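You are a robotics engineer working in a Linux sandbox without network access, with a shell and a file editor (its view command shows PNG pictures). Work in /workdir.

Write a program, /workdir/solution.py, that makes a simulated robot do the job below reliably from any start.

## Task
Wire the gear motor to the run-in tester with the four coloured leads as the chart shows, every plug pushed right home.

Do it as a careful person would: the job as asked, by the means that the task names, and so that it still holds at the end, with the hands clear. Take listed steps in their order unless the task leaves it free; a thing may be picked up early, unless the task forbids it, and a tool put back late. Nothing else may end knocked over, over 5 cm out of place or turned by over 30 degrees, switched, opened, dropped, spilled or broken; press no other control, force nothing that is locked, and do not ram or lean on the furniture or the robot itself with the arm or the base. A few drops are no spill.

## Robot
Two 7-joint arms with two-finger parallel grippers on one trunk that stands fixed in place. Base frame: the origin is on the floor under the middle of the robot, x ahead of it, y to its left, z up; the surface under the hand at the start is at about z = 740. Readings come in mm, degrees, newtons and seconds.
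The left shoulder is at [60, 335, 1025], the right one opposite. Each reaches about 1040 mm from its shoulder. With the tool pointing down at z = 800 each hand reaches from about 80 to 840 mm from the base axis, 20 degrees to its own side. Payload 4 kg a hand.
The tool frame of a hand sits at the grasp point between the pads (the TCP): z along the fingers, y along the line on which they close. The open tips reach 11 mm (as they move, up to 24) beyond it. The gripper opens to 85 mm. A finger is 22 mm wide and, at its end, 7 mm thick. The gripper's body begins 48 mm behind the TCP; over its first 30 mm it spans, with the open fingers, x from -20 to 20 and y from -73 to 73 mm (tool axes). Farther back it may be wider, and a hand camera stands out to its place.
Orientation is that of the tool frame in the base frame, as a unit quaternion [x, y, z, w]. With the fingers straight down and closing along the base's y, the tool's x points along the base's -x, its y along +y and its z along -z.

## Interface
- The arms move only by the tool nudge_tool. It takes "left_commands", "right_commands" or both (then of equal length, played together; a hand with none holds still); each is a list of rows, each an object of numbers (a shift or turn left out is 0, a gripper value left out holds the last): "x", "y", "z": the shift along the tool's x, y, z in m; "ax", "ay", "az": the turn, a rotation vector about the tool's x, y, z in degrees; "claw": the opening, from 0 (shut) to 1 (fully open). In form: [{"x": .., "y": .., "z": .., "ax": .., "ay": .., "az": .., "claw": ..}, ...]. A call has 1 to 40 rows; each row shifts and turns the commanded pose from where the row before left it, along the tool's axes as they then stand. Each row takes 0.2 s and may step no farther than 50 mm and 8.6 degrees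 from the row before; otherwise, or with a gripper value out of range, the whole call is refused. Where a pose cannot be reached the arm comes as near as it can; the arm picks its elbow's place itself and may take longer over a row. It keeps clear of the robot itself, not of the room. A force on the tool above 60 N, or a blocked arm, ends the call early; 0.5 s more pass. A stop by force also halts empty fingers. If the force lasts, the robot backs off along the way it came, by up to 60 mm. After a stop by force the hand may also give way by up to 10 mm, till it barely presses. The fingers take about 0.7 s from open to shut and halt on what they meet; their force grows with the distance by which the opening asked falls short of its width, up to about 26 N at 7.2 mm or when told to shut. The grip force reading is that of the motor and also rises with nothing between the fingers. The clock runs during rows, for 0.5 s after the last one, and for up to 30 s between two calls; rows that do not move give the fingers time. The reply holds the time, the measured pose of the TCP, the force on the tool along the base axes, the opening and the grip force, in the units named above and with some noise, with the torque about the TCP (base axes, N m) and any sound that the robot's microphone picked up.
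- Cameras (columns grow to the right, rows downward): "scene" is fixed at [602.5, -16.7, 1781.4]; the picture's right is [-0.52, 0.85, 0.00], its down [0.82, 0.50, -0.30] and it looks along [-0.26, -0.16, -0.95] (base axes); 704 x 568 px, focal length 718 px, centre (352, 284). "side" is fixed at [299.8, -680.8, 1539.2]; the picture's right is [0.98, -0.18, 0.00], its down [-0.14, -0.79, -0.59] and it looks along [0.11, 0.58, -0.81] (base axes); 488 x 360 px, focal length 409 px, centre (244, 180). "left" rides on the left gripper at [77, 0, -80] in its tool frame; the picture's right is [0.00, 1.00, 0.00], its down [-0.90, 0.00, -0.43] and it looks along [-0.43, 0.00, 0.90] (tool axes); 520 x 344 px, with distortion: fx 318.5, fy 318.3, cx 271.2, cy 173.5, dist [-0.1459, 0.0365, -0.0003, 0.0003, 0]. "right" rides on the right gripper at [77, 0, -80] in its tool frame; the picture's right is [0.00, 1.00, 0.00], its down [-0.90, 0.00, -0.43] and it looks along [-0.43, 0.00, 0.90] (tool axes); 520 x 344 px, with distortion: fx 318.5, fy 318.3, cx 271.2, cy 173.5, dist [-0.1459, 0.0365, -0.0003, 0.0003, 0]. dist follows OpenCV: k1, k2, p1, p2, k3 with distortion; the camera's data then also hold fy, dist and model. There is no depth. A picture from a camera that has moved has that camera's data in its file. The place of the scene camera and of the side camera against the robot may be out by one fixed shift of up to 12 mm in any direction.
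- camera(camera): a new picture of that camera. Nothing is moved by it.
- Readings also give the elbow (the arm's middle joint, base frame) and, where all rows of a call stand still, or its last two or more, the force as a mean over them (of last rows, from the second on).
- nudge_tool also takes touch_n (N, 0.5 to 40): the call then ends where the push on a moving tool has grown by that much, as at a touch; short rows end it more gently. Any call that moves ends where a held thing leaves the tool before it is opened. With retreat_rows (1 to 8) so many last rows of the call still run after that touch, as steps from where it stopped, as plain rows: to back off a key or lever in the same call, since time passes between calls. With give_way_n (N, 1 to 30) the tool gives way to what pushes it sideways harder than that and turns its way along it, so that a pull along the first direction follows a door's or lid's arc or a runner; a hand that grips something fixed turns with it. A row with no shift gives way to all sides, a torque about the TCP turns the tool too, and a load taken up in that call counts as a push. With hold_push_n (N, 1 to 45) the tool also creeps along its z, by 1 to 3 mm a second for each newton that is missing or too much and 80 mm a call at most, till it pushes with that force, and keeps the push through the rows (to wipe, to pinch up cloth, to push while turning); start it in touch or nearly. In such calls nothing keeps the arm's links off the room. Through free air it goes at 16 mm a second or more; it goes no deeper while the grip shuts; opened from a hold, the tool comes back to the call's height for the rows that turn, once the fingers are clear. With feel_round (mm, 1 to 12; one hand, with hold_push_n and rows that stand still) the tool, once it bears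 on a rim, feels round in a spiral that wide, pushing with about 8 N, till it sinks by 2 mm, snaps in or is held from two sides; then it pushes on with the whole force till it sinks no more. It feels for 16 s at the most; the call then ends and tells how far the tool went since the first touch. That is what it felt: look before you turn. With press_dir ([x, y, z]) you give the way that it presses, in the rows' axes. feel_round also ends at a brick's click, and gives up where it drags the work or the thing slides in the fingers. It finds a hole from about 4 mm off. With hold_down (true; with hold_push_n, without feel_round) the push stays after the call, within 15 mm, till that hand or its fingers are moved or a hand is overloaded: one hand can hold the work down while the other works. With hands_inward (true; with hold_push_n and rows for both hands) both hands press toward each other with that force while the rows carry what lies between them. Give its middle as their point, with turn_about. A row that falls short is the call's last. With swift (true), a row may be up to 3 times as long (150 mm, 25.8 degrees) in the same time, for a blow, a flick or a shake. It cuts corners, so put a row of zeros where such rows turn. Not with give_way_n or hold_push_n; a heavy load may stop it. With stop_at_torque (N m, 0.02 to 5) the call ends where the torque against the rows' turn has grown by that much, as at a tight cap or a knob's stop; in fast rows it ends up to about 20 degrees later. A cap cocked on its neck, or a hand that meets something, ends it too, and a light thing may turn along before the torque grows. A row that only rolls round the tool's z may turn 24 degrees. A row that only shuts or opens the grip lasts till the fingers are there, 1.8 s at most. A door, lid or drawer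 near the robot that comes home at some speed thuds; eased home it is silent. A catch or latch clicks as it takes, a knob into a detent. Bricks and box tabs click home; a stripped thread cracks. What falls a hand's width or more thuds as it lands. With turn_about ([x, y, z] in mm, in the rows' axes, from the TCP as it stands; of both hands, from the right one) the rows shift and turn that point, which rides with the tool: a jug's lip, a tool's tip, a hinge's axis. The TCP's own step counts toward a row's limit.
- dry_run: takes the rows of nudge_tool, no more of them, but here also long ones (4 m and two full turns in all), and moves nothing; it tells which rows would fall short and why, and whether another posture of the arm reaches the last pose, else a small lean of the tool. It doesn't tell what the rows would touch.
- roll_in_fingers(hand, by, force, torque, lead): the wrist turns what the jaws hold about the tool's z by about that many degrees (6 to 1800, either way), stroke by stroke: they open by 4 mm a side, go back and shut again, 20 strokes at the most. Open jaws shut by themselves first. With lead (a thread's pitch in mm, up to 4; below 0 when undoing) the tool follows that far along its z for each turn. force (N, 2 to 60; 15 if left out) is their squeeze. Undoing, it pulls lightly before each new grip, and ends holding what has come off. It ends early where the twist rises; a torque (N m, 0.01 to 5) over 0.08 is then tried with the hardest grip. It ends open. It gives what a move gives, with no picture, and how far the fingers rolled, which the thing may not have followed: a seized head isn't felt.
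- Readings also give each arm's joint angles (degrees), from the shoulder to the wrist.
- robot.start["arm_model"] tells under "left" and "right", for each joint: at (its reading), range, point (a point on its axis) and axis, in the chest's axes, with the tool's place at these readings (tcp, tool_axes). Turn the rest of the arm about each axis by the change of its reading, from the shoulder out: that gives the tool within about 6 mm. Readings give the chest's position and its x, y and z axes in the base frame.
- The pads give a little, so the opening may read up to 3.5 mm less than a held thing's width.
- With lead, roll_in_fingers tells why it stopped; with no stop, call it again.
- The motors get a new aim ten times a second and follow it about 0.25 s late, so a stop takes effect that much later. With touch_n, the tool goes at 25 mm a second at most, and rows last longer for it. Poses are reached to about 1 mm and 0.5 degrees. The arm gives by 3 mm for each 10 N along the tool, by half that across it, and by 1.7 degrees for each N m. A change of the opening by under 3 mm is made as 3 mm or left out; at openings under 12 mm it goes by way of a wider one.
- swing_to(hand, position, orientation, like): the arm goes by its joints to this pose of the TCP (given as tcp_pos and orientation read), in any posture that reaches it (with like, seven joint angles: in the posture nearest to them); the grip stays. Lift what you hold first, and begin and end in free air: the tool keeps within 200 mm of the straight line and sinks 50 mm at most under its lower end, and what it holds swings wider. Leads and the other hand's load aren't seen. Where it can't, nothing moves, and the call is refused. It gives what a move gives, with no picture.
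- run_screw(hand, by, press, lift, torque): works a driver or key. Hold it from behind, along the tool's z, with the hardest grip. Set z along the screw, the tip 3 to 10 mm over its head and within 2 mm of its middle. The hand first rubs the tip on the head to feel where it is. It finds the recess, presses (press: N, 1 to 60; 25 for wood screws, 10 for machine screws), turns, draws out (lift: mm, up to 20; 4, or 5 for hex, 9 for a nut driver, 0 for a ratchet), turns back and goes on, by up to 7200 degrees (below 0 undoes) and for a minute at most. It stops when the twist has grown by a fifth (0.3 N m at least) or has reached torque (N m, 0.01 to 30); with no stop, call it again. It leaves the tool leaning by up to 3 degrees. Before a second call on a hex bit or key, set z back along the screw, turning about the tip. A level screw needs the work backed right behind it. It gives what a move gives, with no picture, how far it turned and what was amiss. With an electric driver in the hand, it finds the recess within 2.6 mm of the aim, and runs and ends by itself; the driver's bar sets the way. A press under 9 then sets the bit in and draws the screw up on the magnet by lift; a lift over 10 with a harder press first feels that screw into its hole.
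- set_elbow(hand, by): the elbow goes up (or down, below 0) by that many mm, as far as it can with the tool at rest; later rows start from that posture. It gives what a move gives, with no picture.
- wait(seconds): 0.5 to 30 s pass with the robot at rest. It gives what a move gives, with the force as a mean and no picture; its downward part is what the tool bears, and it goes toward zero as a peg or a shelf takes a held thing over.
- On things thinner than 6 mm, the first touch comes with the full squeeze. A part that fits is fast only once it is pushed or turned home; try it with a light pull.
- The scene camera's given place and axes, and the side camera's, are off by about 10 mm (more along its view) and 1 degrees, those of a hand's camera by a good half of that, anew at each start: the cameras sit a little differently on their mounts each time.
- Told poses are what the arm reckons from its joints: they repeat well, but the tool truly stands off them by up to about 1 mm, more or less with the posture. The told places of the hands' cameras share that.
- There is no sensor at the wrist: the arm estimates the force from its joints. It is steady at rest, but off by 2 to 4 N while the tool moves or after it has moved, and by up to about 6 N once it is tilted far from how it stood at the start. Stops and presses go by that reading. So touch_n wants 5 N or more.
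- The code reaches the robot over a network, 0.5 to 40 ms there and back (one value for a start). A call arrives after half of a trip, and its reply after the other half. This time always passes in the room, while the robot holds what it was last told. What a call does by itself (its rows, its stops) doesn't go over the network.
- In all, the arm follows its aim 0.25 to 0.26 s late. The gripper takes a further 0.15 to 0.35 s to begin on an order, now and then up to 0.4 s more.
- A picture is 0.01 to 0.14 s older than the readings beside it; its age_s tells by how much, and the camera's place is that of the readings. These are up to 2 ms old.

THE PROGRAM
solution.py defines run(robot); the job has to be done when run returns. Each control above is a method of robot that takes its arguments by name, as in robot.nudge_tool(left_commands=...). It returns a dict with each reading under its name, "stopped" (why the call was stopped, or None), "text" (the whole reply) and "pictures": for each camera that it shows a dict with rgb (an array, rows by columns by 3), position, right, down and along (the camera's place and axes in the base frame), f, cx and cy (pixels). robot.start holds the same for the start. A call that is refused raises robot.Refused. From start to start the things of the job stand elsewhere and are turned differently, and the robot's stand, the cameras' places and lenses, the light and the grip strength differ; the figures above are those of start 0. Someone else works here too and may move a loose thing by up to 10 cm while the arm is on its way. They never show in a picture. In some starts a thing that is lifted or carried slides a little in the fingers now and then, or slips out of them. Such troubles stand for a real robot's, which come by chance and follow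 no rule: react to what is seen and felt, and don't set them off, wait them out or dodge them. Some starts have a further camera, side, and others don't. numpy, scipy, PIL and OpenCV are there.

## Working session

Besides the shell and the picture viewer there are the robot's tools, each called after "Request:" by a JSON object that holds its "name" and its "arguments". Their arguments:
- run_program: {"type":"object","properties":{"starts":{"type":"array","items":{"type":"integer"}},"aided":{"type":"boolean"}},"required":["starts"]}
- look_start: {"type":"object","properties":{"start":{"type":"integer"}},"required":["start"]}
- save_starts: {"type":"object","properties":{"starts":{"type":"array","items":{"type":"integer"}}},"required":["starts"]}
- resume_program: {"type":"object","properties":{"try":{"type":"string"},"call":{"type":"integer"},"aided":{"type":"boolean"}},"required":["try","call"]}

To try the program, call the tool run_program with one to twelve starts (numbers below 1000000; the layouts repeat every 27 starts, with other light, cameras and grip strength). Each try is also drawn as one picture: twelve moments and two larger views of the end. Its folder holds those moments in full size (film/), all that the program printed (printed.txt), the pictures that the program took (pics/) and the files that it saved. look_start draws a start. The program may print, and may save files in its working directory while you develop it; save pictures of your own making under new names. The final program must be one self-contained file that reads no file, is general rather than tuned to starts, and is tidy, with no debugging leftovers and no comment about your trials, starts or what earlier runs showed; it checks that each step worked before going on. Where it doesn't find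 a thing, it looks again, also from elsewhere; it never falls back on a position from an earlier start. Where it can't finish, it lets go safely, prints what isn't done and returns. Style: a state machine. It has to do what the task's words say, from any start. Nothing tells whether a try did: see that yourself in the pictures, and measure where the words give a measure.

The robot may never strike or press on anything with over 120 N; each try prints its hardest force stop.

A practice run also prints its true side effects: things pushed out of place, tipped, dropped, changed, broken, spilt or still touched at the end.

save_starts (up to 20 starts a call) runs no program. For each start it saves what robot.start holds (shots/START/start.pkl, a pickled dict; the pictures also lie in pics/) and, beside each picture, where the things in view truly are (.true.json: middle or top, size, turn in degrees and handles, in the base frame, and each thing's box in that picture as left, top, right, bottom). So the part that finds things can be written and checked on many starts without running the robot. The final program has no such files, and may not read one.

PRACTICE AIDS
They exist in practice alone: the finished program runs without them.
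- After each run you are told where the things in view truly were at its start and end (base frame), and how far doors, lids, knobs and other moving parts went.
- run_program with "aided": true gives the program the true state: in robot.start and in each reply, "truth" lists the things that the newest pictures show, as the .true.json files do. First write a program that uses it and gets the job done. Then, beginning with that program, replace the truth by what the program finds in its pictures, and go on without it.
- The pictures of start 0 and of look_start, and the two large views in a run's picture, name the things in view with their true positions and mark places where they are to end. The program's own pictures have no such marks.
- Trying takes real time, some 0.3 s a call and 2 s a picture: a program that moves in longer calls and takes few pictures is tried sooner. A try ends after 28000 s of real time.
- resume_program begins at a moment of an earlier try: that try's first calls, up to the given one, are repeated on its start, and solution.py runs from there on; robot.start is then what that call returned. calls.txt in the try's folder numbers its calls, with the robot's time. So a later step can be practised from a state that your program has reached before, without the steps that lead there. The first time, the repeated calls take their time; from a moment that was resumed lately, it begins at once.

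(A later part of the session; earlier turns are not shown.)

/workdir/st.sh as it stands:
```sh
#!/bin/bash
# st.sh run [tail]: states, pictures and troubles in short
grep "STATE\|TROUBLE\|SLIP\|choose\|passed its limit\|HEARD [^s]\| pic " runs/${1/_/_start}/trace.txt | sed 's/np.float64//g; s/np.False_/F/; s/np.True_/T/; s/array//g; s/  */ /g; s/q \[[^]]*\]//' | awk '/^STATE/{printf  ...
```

Request:
{"name": "run_program", "arguments": {"starts": [991923,182894,332964,969754,111629,106005,941383,172951,391726,985548], "aided": true}}

```text
start 991923: the program ran to its end; ended at 428 s after 341 calls; force stops 0; side effects: none; picture: runs/050_start991923/film.png
truly, at the start (base frame, mm): brown test lead middle [506.0, -44.0, 743.0]; brown test plug middle [486.0, 223.0, 747.0], turned 68.0 degrees; brown test plug middle [512.0, -311.0, 747.0], turned 79.0 degrees; black test lead middle [428.0, 139.0, 743.0]; black test plug middle [459.0, 411.0, 747.0], turned 68.0 degrees; black test plug middle [398.0, -132.0, 747.0], turned 89.0 degrees; grey test lead middle [504.0, 42.0, 744.0]; grey test plug middle [518.0, 314.0, 747.0], turned 49.0 degrees; grey test plug middle [488.0, -230.0, 747.0], turned 128.0 degrees; green test lead middle [453.0, 50.0, 743.0]; green test plug middle [477.0, 322.0, 747.0], turned 70.0 degrees; green test plug middle [429.0, -222.0, 747.0], turned 90.0 degrees
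truly, at the end (base frame, mm): brown test lead middle [650.0, 82.0, 937.0]; brown test plug middle [579.0, 232.0, 822.0], turned 0.0 degrees; brown test plug middle [591.0, -68.0, 880.0], turned 90.0 degrees; black test lead middle [642.0, 31.0, 937.0]; black test plug middle [579.0, 194.0, 822.0], turned 0.0 degrees; black test plug middle [591.0, -144.0, 880.0], turned -180.0 degrees; grey test lead middle [654.0, 32.0, 947.0]; grey test plug middle [579.0, 156.0, 822.0], turned 0.0 degrees; grey test plug middle [591.0, -106.0, 880.0], turned -179.0 degrees; green test lead middle [646.0, -24.0, 947.0]; green test plug middle [579.0, 118.0, 822.0], turned -1.0 degrees; green test plug middle [591.0, -182.0, 880.0], turned -180.0 degrees
All four leads are wired as the chart shows.
draw_out:brown | wired 4 t 428.2

start 182894: the program ran to its end; ended at 396 s after 337 calls; force stops 0; side effects: none; picture: runs/050_start182894/film.png
truly, at the start (base frame, mm): brown test lead middle [323.0, 17.0, 743.0]; brown test plug middle [348.0, 289.0, 747.0], turned 74.0 degrees; brown test plug middle [299.0, -255.0, 747.0], turned 90.0 degrees; black test lead middle [268.0, 0.0, 743.0]; black test plug middle [276.0, 273.0, 747.0], turned 74.0 degrees; black test plug middle [259.0, -273.0, 747.0], turned 93.0 degrees; grey test lead middle [417.0, -130.0, 743.0]; grey test plug middle [421.0, 143.0, 747.0], turned 83.0 degrees; grey test plug middle [413.0, -403.0, 747.0], turned 80.0 degrees; green test lead middle [358.0, -146.0, 743.0]; green test plug middle [363.0, 126.0, 747.0], turned 75.0 degrees; green test plug middle [374.0, -418.0, 747.0], turned 99.0 degrees; wiring chart middle [760.0, 14.0, 873.0], turned -93.0 degrees
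truly, at the end (base frame, mm): brown test lead middle [554.0, -13.0, 929.0]; brown test plug middle [479.0, 132.0, 822.0], turned 0.0 degrees; brown test plug middle [491.0, -168.0, 880.0], turned -180.0 degrees; black test lead middle [544.0, -69.0, 936.0]; black test plug middle [479.0, 94.0, 822.0], turned 0.0 degrees; black test plug middle [491.0, -244.0, 880.0], turned 179.0 degrees; grey test lead middle [557.0, -69.0, 942.0]; grey test plug middle [479.0, 56.0, 822.0], turned 0.0 degrees; grey test plug middle [491.0, -206.0, 880.0], turned -179.0 degrees; green test lead middle [547.0, -124.0, 948.0]; green test plug middle [479.0, 18.0, 822.0], turned 0.0 degrees; green test plug middle [491.0, -282.0, 880.0], turned 171.0 degrees
All four leads are wired as the chart shows.
 | wired 4 t 395.7

start 332964: the program ran to its end; ended at 395 s after 337 calls; force stops 0; side effects: none; picture: runs/050_start332964/film.png
truly, at the start (base frame, mm): brown test lead middle [365.0, -110.0, 743.0]; brown test plug middle [377.0, 160.0, 747.0], turned -37.0 degrees; brown test plug middle [375.0, -381.0, 747.0], turned 110.0 degrees; black test lead middle [283.0, -146.0, 743.0]; black test plug middle [276.0, 127.0, 747.0], turned 87.0 degrees; black test plug middle [293.0, -419.0, 747.0], turned 97.0 degrees; grey test lead middle [365.0, 56.0, 743.0]; grey test plug middle [308.0, 321.0, 747.0], turned 76.0 degrees; grey test plug middle [404.0, -209.0, 747.0], turned 27.0 degrees; green test lead middle [298.0, -63.0, 743.0]; green test plug middle [298.0, 210.0, 747.0], turned 80.0 degrees; green test plug middle [297.0, -336.0, 747.0], turned 94.0 degrees; wiring chart middle [741.0, -103.0, 873.0], turned -72.0 degrees
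truly, at the end (base frame, mm): brown test lead middle [549.0, -11.0, 939.0]; brown test plug middle [479.0, 132.0, 822.0], turned 0.0 degrees; brown test plug middle [491.0, -168.0, 880.0], turned -180.0 degrees; black test lead middle [535.0, -67.0, 947.0]; black test plug middle [479.0, 94.0, 822.0], turned 0.0 degrees; black test plug middle [491.0, -244.0, 880.0], turned 180.0 degrees; grey test lead middle [554.0, -67.0, 948.0]; grey test plug middle [479.0, 56.0, 822.0], turned 0.0 degrees; grey test plug middle [491.0, -206.0, 880.0], turned -179.0 degrees; green test lead middle [541.0, -124.0, 953.0]; green test plug middle [479.0, 18.0, 822.0], turned 0.0 degrees; green test plug middle [491.0, -282.0, 880.0], turned 170.0 degrees
All four leads are wired as the chart shows.
 | wired 4 t 394.7

start 969754: the program ran to its end; ended at 407 s after 337 calls; force stops 0; side effects: none; picture: runs/050_start969754/film.png
truly, at the start (base frame, mm): brown test lead middle [453.0, 111.0, 743.0]; brown test plug middle [492.0, 379.0, 747.0], turned 38.0 degrees; brown test plug middle [408.0, -153.0, 747.0], turned 118.0 degrees; black test lead middle [324.0, 34.0, 743.0]; black test plug middle [318.0, 307.0, 747.0], turned 77.0 degrees; black test plug middle [330.0, -239.0, 747.0], turned 96.0 degrees; grey test lead middle [449.0, 0.0, 744.0]; grey test plug middle [442.0, 272.0, 747.0], turned 117.0 degrees; grey test plug middle [447.0, -271.0, 747.0], turned 47.0 degrees; green test lead middle [373.0, 37.0, 743.0]; green test plug middle [379.0, 310.0, 747.0], turned 74.0 degrees; green test plug middle [366.0, -236.0, 747.0], turned 94.0 degrees
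truly, at the end (base frame, mm): brown test lead middle [601.0, 89.0, 937.0]; brown test plug middle [529.0, 232.0, 822.0], turned 0.0 degrees; brown test plug middle [541.0, -68.0, 880.0], turned -180.0 degrees; black test lead middle [594.0, 31.0, 934.0]; black test plug middle [529.0, 194.0, 822.0], turned 0.0 degrees; black test plug middle [541.0, -144.0, 880.0], turned -179.0 degrees; grey test lead middle [607.0, 32.0, 942.0]; grey test plug middle [529.0, 156.0, 822.0], turned 1.0 degrees; grey test plug middle [541.0, -106.0, 880.0], turned 180.0 degrees; green test lead middle [592.0, -22.0, 953.0]; green test plug middle [529.0, 118.0, 822.0], turned 0.0 degrees; green test plug middle [542.0, -182.0, 880.0], turned 180.0 degrees
All four leads are wired as the chart shows.
 | wired 4 t 407.2

start 111629: the program ran to its end; ended at 387 s after 330 calls; force stops 0; side effects: none; picture: runs/050_start111629/film.png
truly, at the start (base frame, mm): brown test lead middle [492.0, -104.0, 743.0]; brown test plug middle [461.0, 168.0, 747.0], turned 82.0 degrees; brown test plug middle [527.0, -375.0, 747.0], turned 102.0 degrees; black test lead middle [423.0, -59.0, 743.0]; black test plug middle [376.0, 210.0, 747.0], turned 72.0 degrees; black test plug middle [469.0, -328.0, 747.0], turned 109.0 degrees; grey test lead middle [531.0, 75.0, 743.0]; grey test plug middle [551.0, 347.0, 747.0], turned 83.0 degrees; grey test plug middle [513.0, -198.0, 747.0], turned 86.0 degrees; green test lead middle [410.0, -39.0, 744.0]; green test plug middle [413.0, 231.0, 747.0], turned -175.0 degrees; green test plug middle [398.0, -310.0, 747.0], turned -5.0 degrees
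truly, at the end (base frame, mm): brown test lead middle [650.0, 38.0, 940.0]; brown test plug middle [579.0, 182.0, 822.0], turned 0.0 degrees; brown test plug middle [591.0, -118.0, 880.0], turned 179.0 degrees; black test lead middle [636.0, -18.0, 946.0]; black test plug middle [579.0, 144.0, 822.0], turned -1.0 degrees; black test plug middle [591.0, -194.0, 880.0], turned 179.0 degrees; grey test lead middle [660.0, -19.0, 936.0]; grey test plug middle [579.0, 106.0, 822.0], turned 0.0 degrees; grey test plug middle [591.0, -156.0, 880.0], turned -179.0 degrees; green test lead middle [646.0, -74.0, 946.0]; green test plug middle [579.0, 68.0, 822.0], turned 0.0 degrees; green test plug middle [591.0, -232.0, 880.0], turned 180.0 degrees
All four leads are wired as the chart shows.
 | wired 4 t 387.4

start 106005: the program ran to its end; ended at 420 s after 348 calls; force stops 0; side effects: none; picture: runs/050_start106005/film.png
truly, at the start (base frame, mm): brown test lead middle [366.0, 41.0, 743.0]; brown test plug middle [365.0, 314.0, 747.0], turned 75.0 degrees; brown test plug middle [366.0, -232.0, 747.0], turned 95.0 degrees; black test lead middle [347.0, -135.0, 743.0]; black test plug middle [345.0, 137.0, 747.0], turned 75.0 degrees; black test plug middle [349.0, -409.0, 747.0], turned 96.0 degrees; grey test lead middle [408.0, 12.0, 745.0]; grey test plug middle [411.0, 284.0, 747.0], turned 71.0 degrees; grey test plug middle [399.0, -259.0, 747.0], turned -65.0 degrees; green test lead middle [411.0, -62.0, 743.0]; green test plug middle [434.0, 207.0, 747.0], turned 83.0 degrees; green test plug middle [380.0, -332.0, 747.0], turned 68.0 degrees; wiring chart middle [753.0, -105.0, 873.0], turned -82.0 degrees
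truly, at the end (base frame, mm): brown test lead middle [550.0, 39.0, 939.0]; brown test plug middle [479.0, 182.0, 822.0], turned 0.0 degrees; brown test plug middle [491.0, -118.0, 880.0], turned -180.0 degrees; black test lead middle [538.0, -17.0, 943.0]; black test plug middle [479.0, 144.0, 822.0], turned 0.0 degrees; black test plug middle [491.0, -194.0, 880.0], turned 179.0 degrees; grey test lead middle [551.0, -17.0, 950.0]; grey test plug middle [479.0, 106.0, 822.0], turned 0.0 degrees; grey test plug middle [491.0, -156.0, 880.0], turned -179.0 degrees; green test lead middle [540.0, -66.0, 952.0]; green test plug middle [479.0, 68.0, 822.0], turned 90.0 degrees; green test plug middle [491.0, -232.0, 880.0], turned -179.0 degrees
All four leads are wired as the chart shows.
draw_out:green | wired 4 t 419.8

start 941383: the program ran to its end; ended at 433 s after 357 calls; force stops 0; side effects: none; picture: runs/050_start941383/film.png
truly, at the start (base frame, mm): brown test lead middle [364.0, 37.0, 743.0]; brown test plug middle [381.0, 309.0, 747.0], turned 1.0 degrees; brown test plug middle [347.0, -234.0, 747.0], turned 96.0 degrees; black test lead middle [378.0, -180.0, 743.0]; black test plug middle [386.0, 91.0, 747.0], turned 88.0 degrees; black test plug middle [367.0, -453.0, 747.0], turned 98.0 degrees; grey test lead middle [400.0, -91.0, 744.0]; grey test plug middle [429.0, 180.0, 747.0], turned 29.0 degrees; grey test plug middle [357.0, -359.0, 749.0], turned 174.0 degrees; green test lead middle [375.0, -191.0, 745.0]; green test plug middle [335.0, 74.0, 747.0], turned 36.0 degrees; green test plug middle [437.0, -454.0, 747.0], turned 123.0 degrees
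truly, at the end (base frame, mm): brown test lead middle [551.0, -14.0, 934.0]; brown test plug middle [479.0, 132.0, 822.0], turned 0.0 degrees; brown test plug middle [491.0, -168.0, 880.0], turned -180.0 degrees; black test lead middle [538.0, -67.0, 944.0]; black test plug middle [479.0, 94.0, 822.0], turned 1.0 degrees; black test plug middle [491.0, -244.0, 880.0], turned -180.0 degrees; grey test lead middle [559.0, -53.0, 928.0]; grey test plug middle [479.0, 56.0, 822.0], turned 90.0 degrees; grey test plug middle [491.0, -206.0, 880.0], turned -180.0 degrees; green test lead middle [558.0, -123.0, 923.0]; green test plug middle [479.0, 18.0, 822.0], turned 0.0 degrees; green test plug middle [491.0, -282.0, 880.0], turned 171.0 degrees
All four leads are wired as the chart shows.
draw_out:green draw_out:grey | wired 4 t 432.9

start 172951: the program ran to its end; ended at 399 s after 337 calls; force stops 0; side effects: none; picture: runs/050_start172951/film.png
truly, at the start (base frame, mm): brown test lead middle [331.0, -198.0, 744.0]; brown test plug middle [295.0, 38.0, 747.0], turned -40.0 degrees; brown test plug middle [312.0, -465.0, 747.0], turned 53.0 degrees; black test lead middle [284.0, -106.0, 743.0]; black test plug middle [320.0, 164.0, 747.0], turned 124.0 degrees; black test plug middle [236.0, -374.0, 747.0], turned 50.0 degrees; grey test lead middle [304.0, -73.0, 743.0]; grey test plug middle [276.0, 197.0, 747.0], turned 54.0 degrees; grey test plug middle [334.0, -342.0, 747.0], turned 69.0 degrees; green test lead middle [265.0, -167.0, 744.0]; green test plug middle [258.0, 104.0, 747.0], turned 32.0 degrees; green test plug middle [274.0, -439.0, 747.0], turned 138.0 degrees; ear defenders middle [755.0, -625.0, 781.0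], turned -110.0 degrees; wiring chart middle [674.0, -236.0, 873.0], turned -77.0 degrees
truly, at the end (base frame, mm): brown test lead middle [500.0, -116.0, 938.0]; brown test plug middle [429.0, 32.0, 822.0], turned -1.0 degrees; brown test plug middle [441.0, -268.0, 880.0], turned 155.0 degrees; black test lead middle [486.0, -164.0, 944.0]; black test plug middle [429.0, -6.0, 822.0], turned 0.0 degrees; black test plug middle [441.0, -344.0, 880.0], turned -140.0 degrees; grey test lead middle [496.0, -164.0, 956.0]; grey test plug middle [429.0, -44.0, 822.0], turned 0.0 degrees; grey test plug middle [441.0, -306.0, 880.0], turned -141.0 degrees; green test lead middle [493.0, -219.0, 949.0]; green test plug middle [429.0, -82.0, 822.0], turned 0.0 degrees; green test plug middle [441.0, -382.0, 880.0], turned -149.0 degrees; wiring chart middle [674.0, -236.0, 873.0], turned -77.0 degrees
All four leads are wired as the chart shows.
 | wired 4 t 398.6

start 391726: the program ran to its end; ended at 524 s after 419 calls; force stops 1, the hardest at 60 N; side effects: none; picture: runs/050_start391726/film.png
truly, at the start (base frame, mm): brown test lead middle [412.0, -214.0, 743.0]; brown test plug middle [360.0, 51.0, 747.0], turned -73.0 degrees; brown test plug middle [464.0, -480.0, 747.0], turned 158.0 degrees; black test lead middle [280.0, -22.0, 743.0]; black test plug middle [297.0, 251.0, 747.0], turned 72.0 degrees; black test plug middle [263.0, -294.0, 747.0], turned 91.0 degrees; grey test lead middle [390.0, -81.0, 744.0]; grey test plug middle [390.0, 190.0, 747.0], turned 42.0 degrees; grey test plug middle [380.0, -352.0, 747.0], turned 137.0 degrees; green test lead middle [339.0, -31.0, 743.0]; green test plug middle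 [351.0, 242.0, 747.0], turned 72.0 degrees; green test plug middle [328.0, -304.0, 747.0], turned 92.0 degrees; wiring chart middle [728.0, -83.0, 873.0], turned -79.0 degrees
truly, at the end (base frame, mm): brown test lead middle [555.0, -59.0, 931.0]; brown test plug middle [479.0, 82.0, 822.0], turned 0.0 degrees; brown test plug middle [491.0, -218.0, 880.0], turned -180.0 degrees; black test lead middle [548.0, -121.0, 923.0]; black test plug middle [479.0, 44.0, 822.0], turned 0.0 degrees; black test plug middle [491.0, -294.0, 880.0], turned 170.0 degrees; grey test lead middle [564.0, -125.0, 929.0]; grey test plug middle [479.0, 6.0, 822.0], turned -1.0 degrees; grey test plug middle [491.0, -256.0, 880.0], turned -180.0 degrees; green test lead middle [553.0, -178.0, 933.0]; green test plug middle [479.0, -32.0, 822.0], turned 0.0 degrees; green test plug middle [491.0, -332.0, 880.0], turned 165.0 degrees
Trouble: the right hand has no proper hold of the grey plug
All four leads are wired as the chart shows.
pull_free:grey draw_out:grey [334s] draw_out:brown | wired 4 t 524.3

start 985548: the program ran to its end; ended at 428 s after 356 calls; force stops 0; side effects: none; picture: runs/050_start985548/film.png
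truly, at the start (base frame, mm): brown test lead middle [472.0, -27.0, 743.0]; brown test plug middle [468.0, 246.0, 747.0], turned 76.0 degrees; brown test plug middle [477.0, -300.0, 747.0], turned 96.0 degrees; black test lead middle [364.0, -25.0, 743.0]; black test plug middle [366.0, 248.0, 747.0], turned 75.0 degrees; black test plug middle [362.0, -298.0, 747.0], turned 95.0 degrees; grey test lead middle [522.0, -52.0, 743.0]; grey test plug middle [534.0, 221.0, 747.0], turned 81.0 degrees; grey test plug middle [510.0, -325.0, 747.0], turned 79.0 degrees; green test lead middle [428.0, 23.0, 743.0]; green test plug middle [423.0, 296.0, 747.0], turned 77.0 degrees; green test plug middle [433.0, -250.0, 747.0], turned 96.0 degrees
truly, at the end (base frame, mm): brown test lead middle [647.0, 37.0, 940.0]; brown test plug middle [579.0, 182.0, 822.0], turned 0.0 degrees; brown test plug middle [591.0, -118.0, 880.0], turned 179.0 degrees; black test lead middle [644.0, -18.0, 932.0]; black test plug middle [579.0, 144.0, 822.0], turned 0.0 degrees; black test plug middle [591.0, -194.0, 880.0], turned 179.0 degrees; grey test lead middle [656.0, -4.0, 937.0]; grey test plug middle [579.0, 106.0, 822.0], turned 90.0 degrees; grey test plug middle [592.0, -156.0, 880.0], turned -180.0 degrees; green test lead middle [648.0, -75.0, 942.0]; green test plug middle [579.0, 68.0, 822.0], turned 0.0 degrees; green test plug middle [591.0, -232.0, 880.0], turned 180.0 degrees
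All four leads are wired as the chart shows.
draw_out:grey | wired 4 t 427.8
```

```bash
cd /workdir && ls && ./st.sh 050_391726 | tail -60; python3 tmp/t104.py 050 | head -100
```

```text
crop.py
data.py
dbg.py
dbg_collect.py
dbg_flip.py
ed.py
exp1.py
exp1b.py
exp2.py
exp3.py
exp4.py
exp5.py
exp6.py
fit2.py
fit_ik.py
hang1.py
ikm.py
kin.py
lib.py
mk.sh
mont.py
mont2.py
pics
pics.py
rs.py
runs
shots
slip.py
solution.py
src
st.sh
start0
surveys.py
t1.py
t2.py
t3.py
t4.py
t5.py
t6.py
t7.py
t8.py
t_black.py
t_black2.py
t_cam.py
t_chart.py
t_choose.py
t_far.py
t_hang.py
t_leads.py
t_plan.py
t_seat.py
t_truth.py
t_yaw.py
tmp
tr.sh
vis.py
 0:turn_wrists 1:find_units(p0) 2:read_chart(p16) 3:survey(p17) 4:g
    choose ('take_first', 'black', 'right', ([ 262. , -292.8, 745.4]), ([298.3, 249.6, 745.4]), F, {'brown': 2, 'black': 2, 'grey': 2, 'green': 2})
 5:take_first(p21) 6:take_second(p23) 7:carry 8:find_holes(p25) 9:push_home 10:inspect(p27) 11:survey(p29) 12:g
    choose ('take_first', 'green', 'right', ([ 327.1, -303.8, 745.4]), ([351.8, 240.6, 745.4]), F, {'brown': 2, 'grey': 2, 'green': 2})
 13:take_first(p33) 14:take_second(p35) 15:carry 16:find_holes(p37) 17:push_home 18:inspect(p39) 19:survey(p41) 20:g
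    choose ('take_first', 'grey', 'right', ([ 380. , -350.9, 745.4]), None, T, {'brown': 2, 'grey': 2})
 21:take_first(p45) 22:pull_free 23:draw_out 24:take_second(p47) 25:carry 26:find_holes(p50)
    feel_round (331.3, Pose(point=([ 465.9, -257.2, 893.6]), azimuth=(179.94485522821628), tilt=(-41.474522087497974)), 'stopped in row 3 (right hand): t
   TROUBLE the right hand has no proper hold of the grey plug
 27:regroup 28:take_second(p53) 29:carry 30:find_holes(p55) 31:push_home 32:inspect(p57) 33:survey(p59) 34:g
    choose ('take_first', 'brown', 'left', ([360.8, 41.1, 745.4]), None, F, {'brown': 2})
 35:take_first(p63) 36:draw_out 37:take_second(p65) 38:carry 39:find_holes(p67) 40:push_home 41:inspect(p69) 42:survey 43:inspect_all(p71) 44:finish 45:report
050_start172951 black r {'g': [11.1, -0.7, 47.0, 54.0], 'true': (441.0, 1), 'land': ['1.4'], 'feel': True, 'snap': True, 'F': [25.2, 0.2, -0.6]}
050_start172951 grey r {'g': [11.9, -0.4, 45.7, 54.2], 'true': (442.0, 1), 'land': ['0.5'], 'feel': True, 'snap': True, 'F': [27.9, 2.9, -0.4]}
050_start391726 grey l {'g': [15.6, -0.3, 45.2, 46.9], 'true': (481.0, 4), 'land': ['4.7'], 'feel': True, 'snap': True, 'F': [16.7, 3.3, 0.5]}
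050_start391726 grey r {'g': [4.7, -0.1, 53.8, 64.6], 'true': (489.0, 0), 'land': ['2.8'], 'feel': True, 'snap': True, 'F': [23.7, 17.6, 2.4, 1.0]}
050_start969754 grey r {'g': [11.5, 0.4, 45.2, 54.6], 'true': (543.0, 3), 'land': ['0.2'], 'feel': True, 'snap': True, 'F': [14.9, 1.1, 0.2]}
```

```bash
cd /workdir && wc -l src/*.py && cat src/10_head.py
```

```text
  146 src/10_head.py
   60 src/20_view.py
   74 src/30_sockets.py
   45 src/35_bench.py
   50 src/40_colour.py
   80 src/42_chart.py
  166 src/45_leads.py
  126 src/50_grip.py
   28 src/55_seating.py
  154 src/60_rig.py
  129 src/70_plan.py
  496 src/80_job.py
 1554 total
"""Wire the gear motor to the run-in tester with the four leads, as the chart shows."""
import collections
import itertools
from dataclasses import dataclass

import cv2
import numpy as np
from scipy import ndimage
from scipy.optimize import least_squares, minimize
from scipy.sparse import coo_matrix
from scipy.sparse.csgraph import dijkstra
from scipy.spatial import cKDTree
from scipy.spatial.transform import Rotation

# Lengths are in mm, angles in degrees, forces in N.
UP = np.array([0.0, 0.0, 1.0])
TABLE_Z = 740.0

SOCKET_PITCH = 38.0
SOCKET_RADIUS = 8.5
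PANEL_HEIGHT = {'tester': 69.5, 'motor': 128.0}
# The boxes that each unit and the plugs in it fill: ahead of, left of and above the bench under its sockets.
UNIT_BOXES = {'tester': [(-24, 97, -100, 100, 0, 70), (60, 97, -100, 100, 0, 112), (20, 52, -122, 122, 0, 6),
                         (-7, 7, -64, 64, 70, 150)],
              'motor': [(-49, 80, -127, 126, 0, 7), (-37, 68, -60, 118, 0, 108), (-37, 68, -124, -55, 0, 107),
                        (-19, 49, -84, 84, 0, 128), (5, 27, -164, -120, 40, 70), (-7, 7, -64, 64, 128, 208)]}

COLOURS = ('brown', 'black', 'grey', 'green')
# The tints of an upright plug's shaded side, less those of white.
UPRIGHT_TINTS = {'brown': (-1.7, 0.1, -0.27), 'black': (-2.0, -0.37, 0.2),
                 'grey': (-1.25, -0.25, 0.16), 'green': (-1.6, -0.95, -0.08)}
# Places along a plug, from its middle toward the pin's tip.
PLUG_HALF, BODY_FRONT, BODY_REAR = 28.0, 12.0, -14.0
PIN_TIP = 26.0
# The body's front edge and the glint on its rear, as a camera on the hand sees them: along the plug and above it.
BODY_EDGE, BODY_GLINT = (12.0, 6.0), (-14.7, 4.0)
PLUG_RADIUS, PIN_RADIUS = 7.0, 2.0
PIN_LENGTH, PIN_ENTERED, PIN_SURELY_ENTERED = 16.0, 4.5, 7.0
OVERPUSH, HARDEST_PUSH = 9.5, 33.0
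# A pushing arm spreads outward by this share of what it gives.
SPREAD = 0.35
# A plug is set in leaning away from the robot by this much, since the push tips it back.
LEAN = 2.0

CAMERA_IN_TOOL = np.array([77.0, 0.0, -80.0])
CAMERA_AXES_IN_TOOL = np.array([[0, 1, 0], [-0.9026, 0, -0.4305], [-0.4305, 0, 0.9026]]).T
FULL_OPENING = 85.0
FINGER_TIP = 24.0
# A plug is taken with the hand laid back, so that the camera sees the pin while it goes into its socket.
PICK_TILT = 55.0
FINGER_HALF_WIDTH = 11.0
GRIP_ALONG = -5.5
# The fingers go down nearly to the bench, or stay above a cable that lies beside the plug.
LOW_GRIP, HIGH_GRIP = 2.0, 5.5
GRIP_CENTRE = (-6.0, 2.5)
SHOULDER = np.array([60.0, 335.0, 1025.0])
WRIST_BEHIND_TOOL = 309.0
REACH = (255.0, 715.0)
NEAREST_SPOT = 290.0
TURNED_POSTURE = (-25, 20, -45, 80, -130, -30, -50)
REST_POSTURE = (-84, 28, -88, 95, -151, -84, -7)
# Turn to the hand's own side, tilt and distance of each look at a row of sockets.
CALIBRATION_VIEWS = ((0, 0, 240), (0, -30, 180), (45, -25, 170), (90, 0, 205),
                     (70, 25, 200), (0, 15, 180), (-30, -10, 170))
# Place to the left of the middle and distance of each look at the chart.
CHART_VIEWS = ((20, 420), (-70, 400), (130, 400), (-20, 330), (70, 330))
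# Where the cameras stand to look over the leads: ahead of, left of and above the middle of the bench.
SURVEY_VIEWS = ((-145, 0, 340), (-190, 60, 380), (-100, -60, 380))
CLOSE_LOOK, WIDE_LOOK = 190, 280
# How well a shape must fit to be taken for a plug, and to be a plug beyond doubt.
LEAST_FIT, SURE_FIT = 0.5, 0.65
PICK_OPENING, RELEASE_OPENING = 27.0, 22.0
# The shutting jaws square up a plug that lies askew by this much.
PICK_YAWS = (0, 8, -8, 16, -16, 24, -24, 32, -32)
# The way of a hand that hangs a lead over a spot and lays it out again: ahead, aside, up, turn outward, tilt, step.
# The free plug leaves the bench slowly, so that it doesn't swing.
HANGING_PATH = ((60, 200, 300, 150, 15, 25), (45, 20, 500, 205, 65, 25), (45, -35, 575, 215, 70, 4),
                (45, 20, 510, 205, 65, 12), (45, 160, 430, 170, 45, 25), (15, 350, 290, 110, 10, 25))
# The same for a hand that pulls a lead out from under others, counted from the middle of the bench.
PULLING_PATH = ((-110, 420, 45, 90, 35, 15), (-110, 570, 45, 90, 35, 15), (-90, 570, 400, 120, 10, 15))
# The ways to the sockets, with free hands and with a lead: before the socket, above the bench, tilt.
REACHING_PATH = ((105, 230, -10),)
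CARRYING_PATH = ((105, 400, -10), (0, 400, -10), (45, 250, -25))
# The number of pushes after which a lead is begun anew, and of troubles after which the job is given up.
MOST_PUSHES, PATIENCE = 2, 30


def unit(vector):
    vector = np.asarray(vector, float)
    return vector / np.linalg.norm(vector, axis=-1, keepdims=True)


def heading(azimuth):
    return np.array([np.cos(np.radians(azimuth)), np.sin(np.radians(azimuth)), 0.0])


def azimuth_of(direction, near=0.0):
    return near + (np.degrees(np.arctan2(direction[1], direction[0])) - near + 180) % 360 - 180


def angle_between(axes, other_axes):
    return np.degrees(Rotation.from_matrix(axes.T @ other_axes).magnitude())


def level_grid(low, high, z, step):
    x, y = np.meshgrid(np.arange(low[0], high[0], step), np.arange(low[1], high[1], step), indexing='ij')
    return np.stack([x, y, np.full_like(x, z)], -1)


@dataclass
class Pose:
    """A tool pose with the jaws level: the camera's side faces the azimuth, the fingers swing to it by the tilt."""
    point: np.ndarray
    azimuth: float
    tilt: float

    @property
    def axes(self):
        out, tilt = heading(self.azimuth), np.radians(self.tilt)
        x = out * np.cos(tilt) + UP * np.sin(tilt)
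        z = out * np.sin(tilt) - UP * np.cos(tilt)
        return np.array([x, np.cross(z, x), z]).T

    @staticmethod
    def placing(tool_point, place, azimuth, tilt):
        """The pose that brings a point of the tool to a place."""
        turned = Pose(np.zeros(3), azimuth, tilt)
        return turned.shifted(place - turned.axes @ tool_point)

    @staticmethod
    def looking(place, distance, azimuth, tilt):
        """The pose that shows a place in the part of the picture that the fingers leave free."""
        return Pose.placing(CAMERA_IN_TOOL + unit([-0.3, 0, 0.9]) * distance, np.asarray(place, float), azimuth, tilt)

    def shifted(self, shift):
        return Pose(self.point + shift, self.azimuth, self.tilt)

    def toward(self, other, share):
        return Pose(self.point + (other.point - self.point) * share,
                    self.azimuth + (other.azimuth - self.azimuth) * share,
                    self.tilt + (other.tilt - self.tilt) * share)

    def to_base(self, tool_points):
        return self.point + np.asarray(tool_points, float) @ self.axes.T
```

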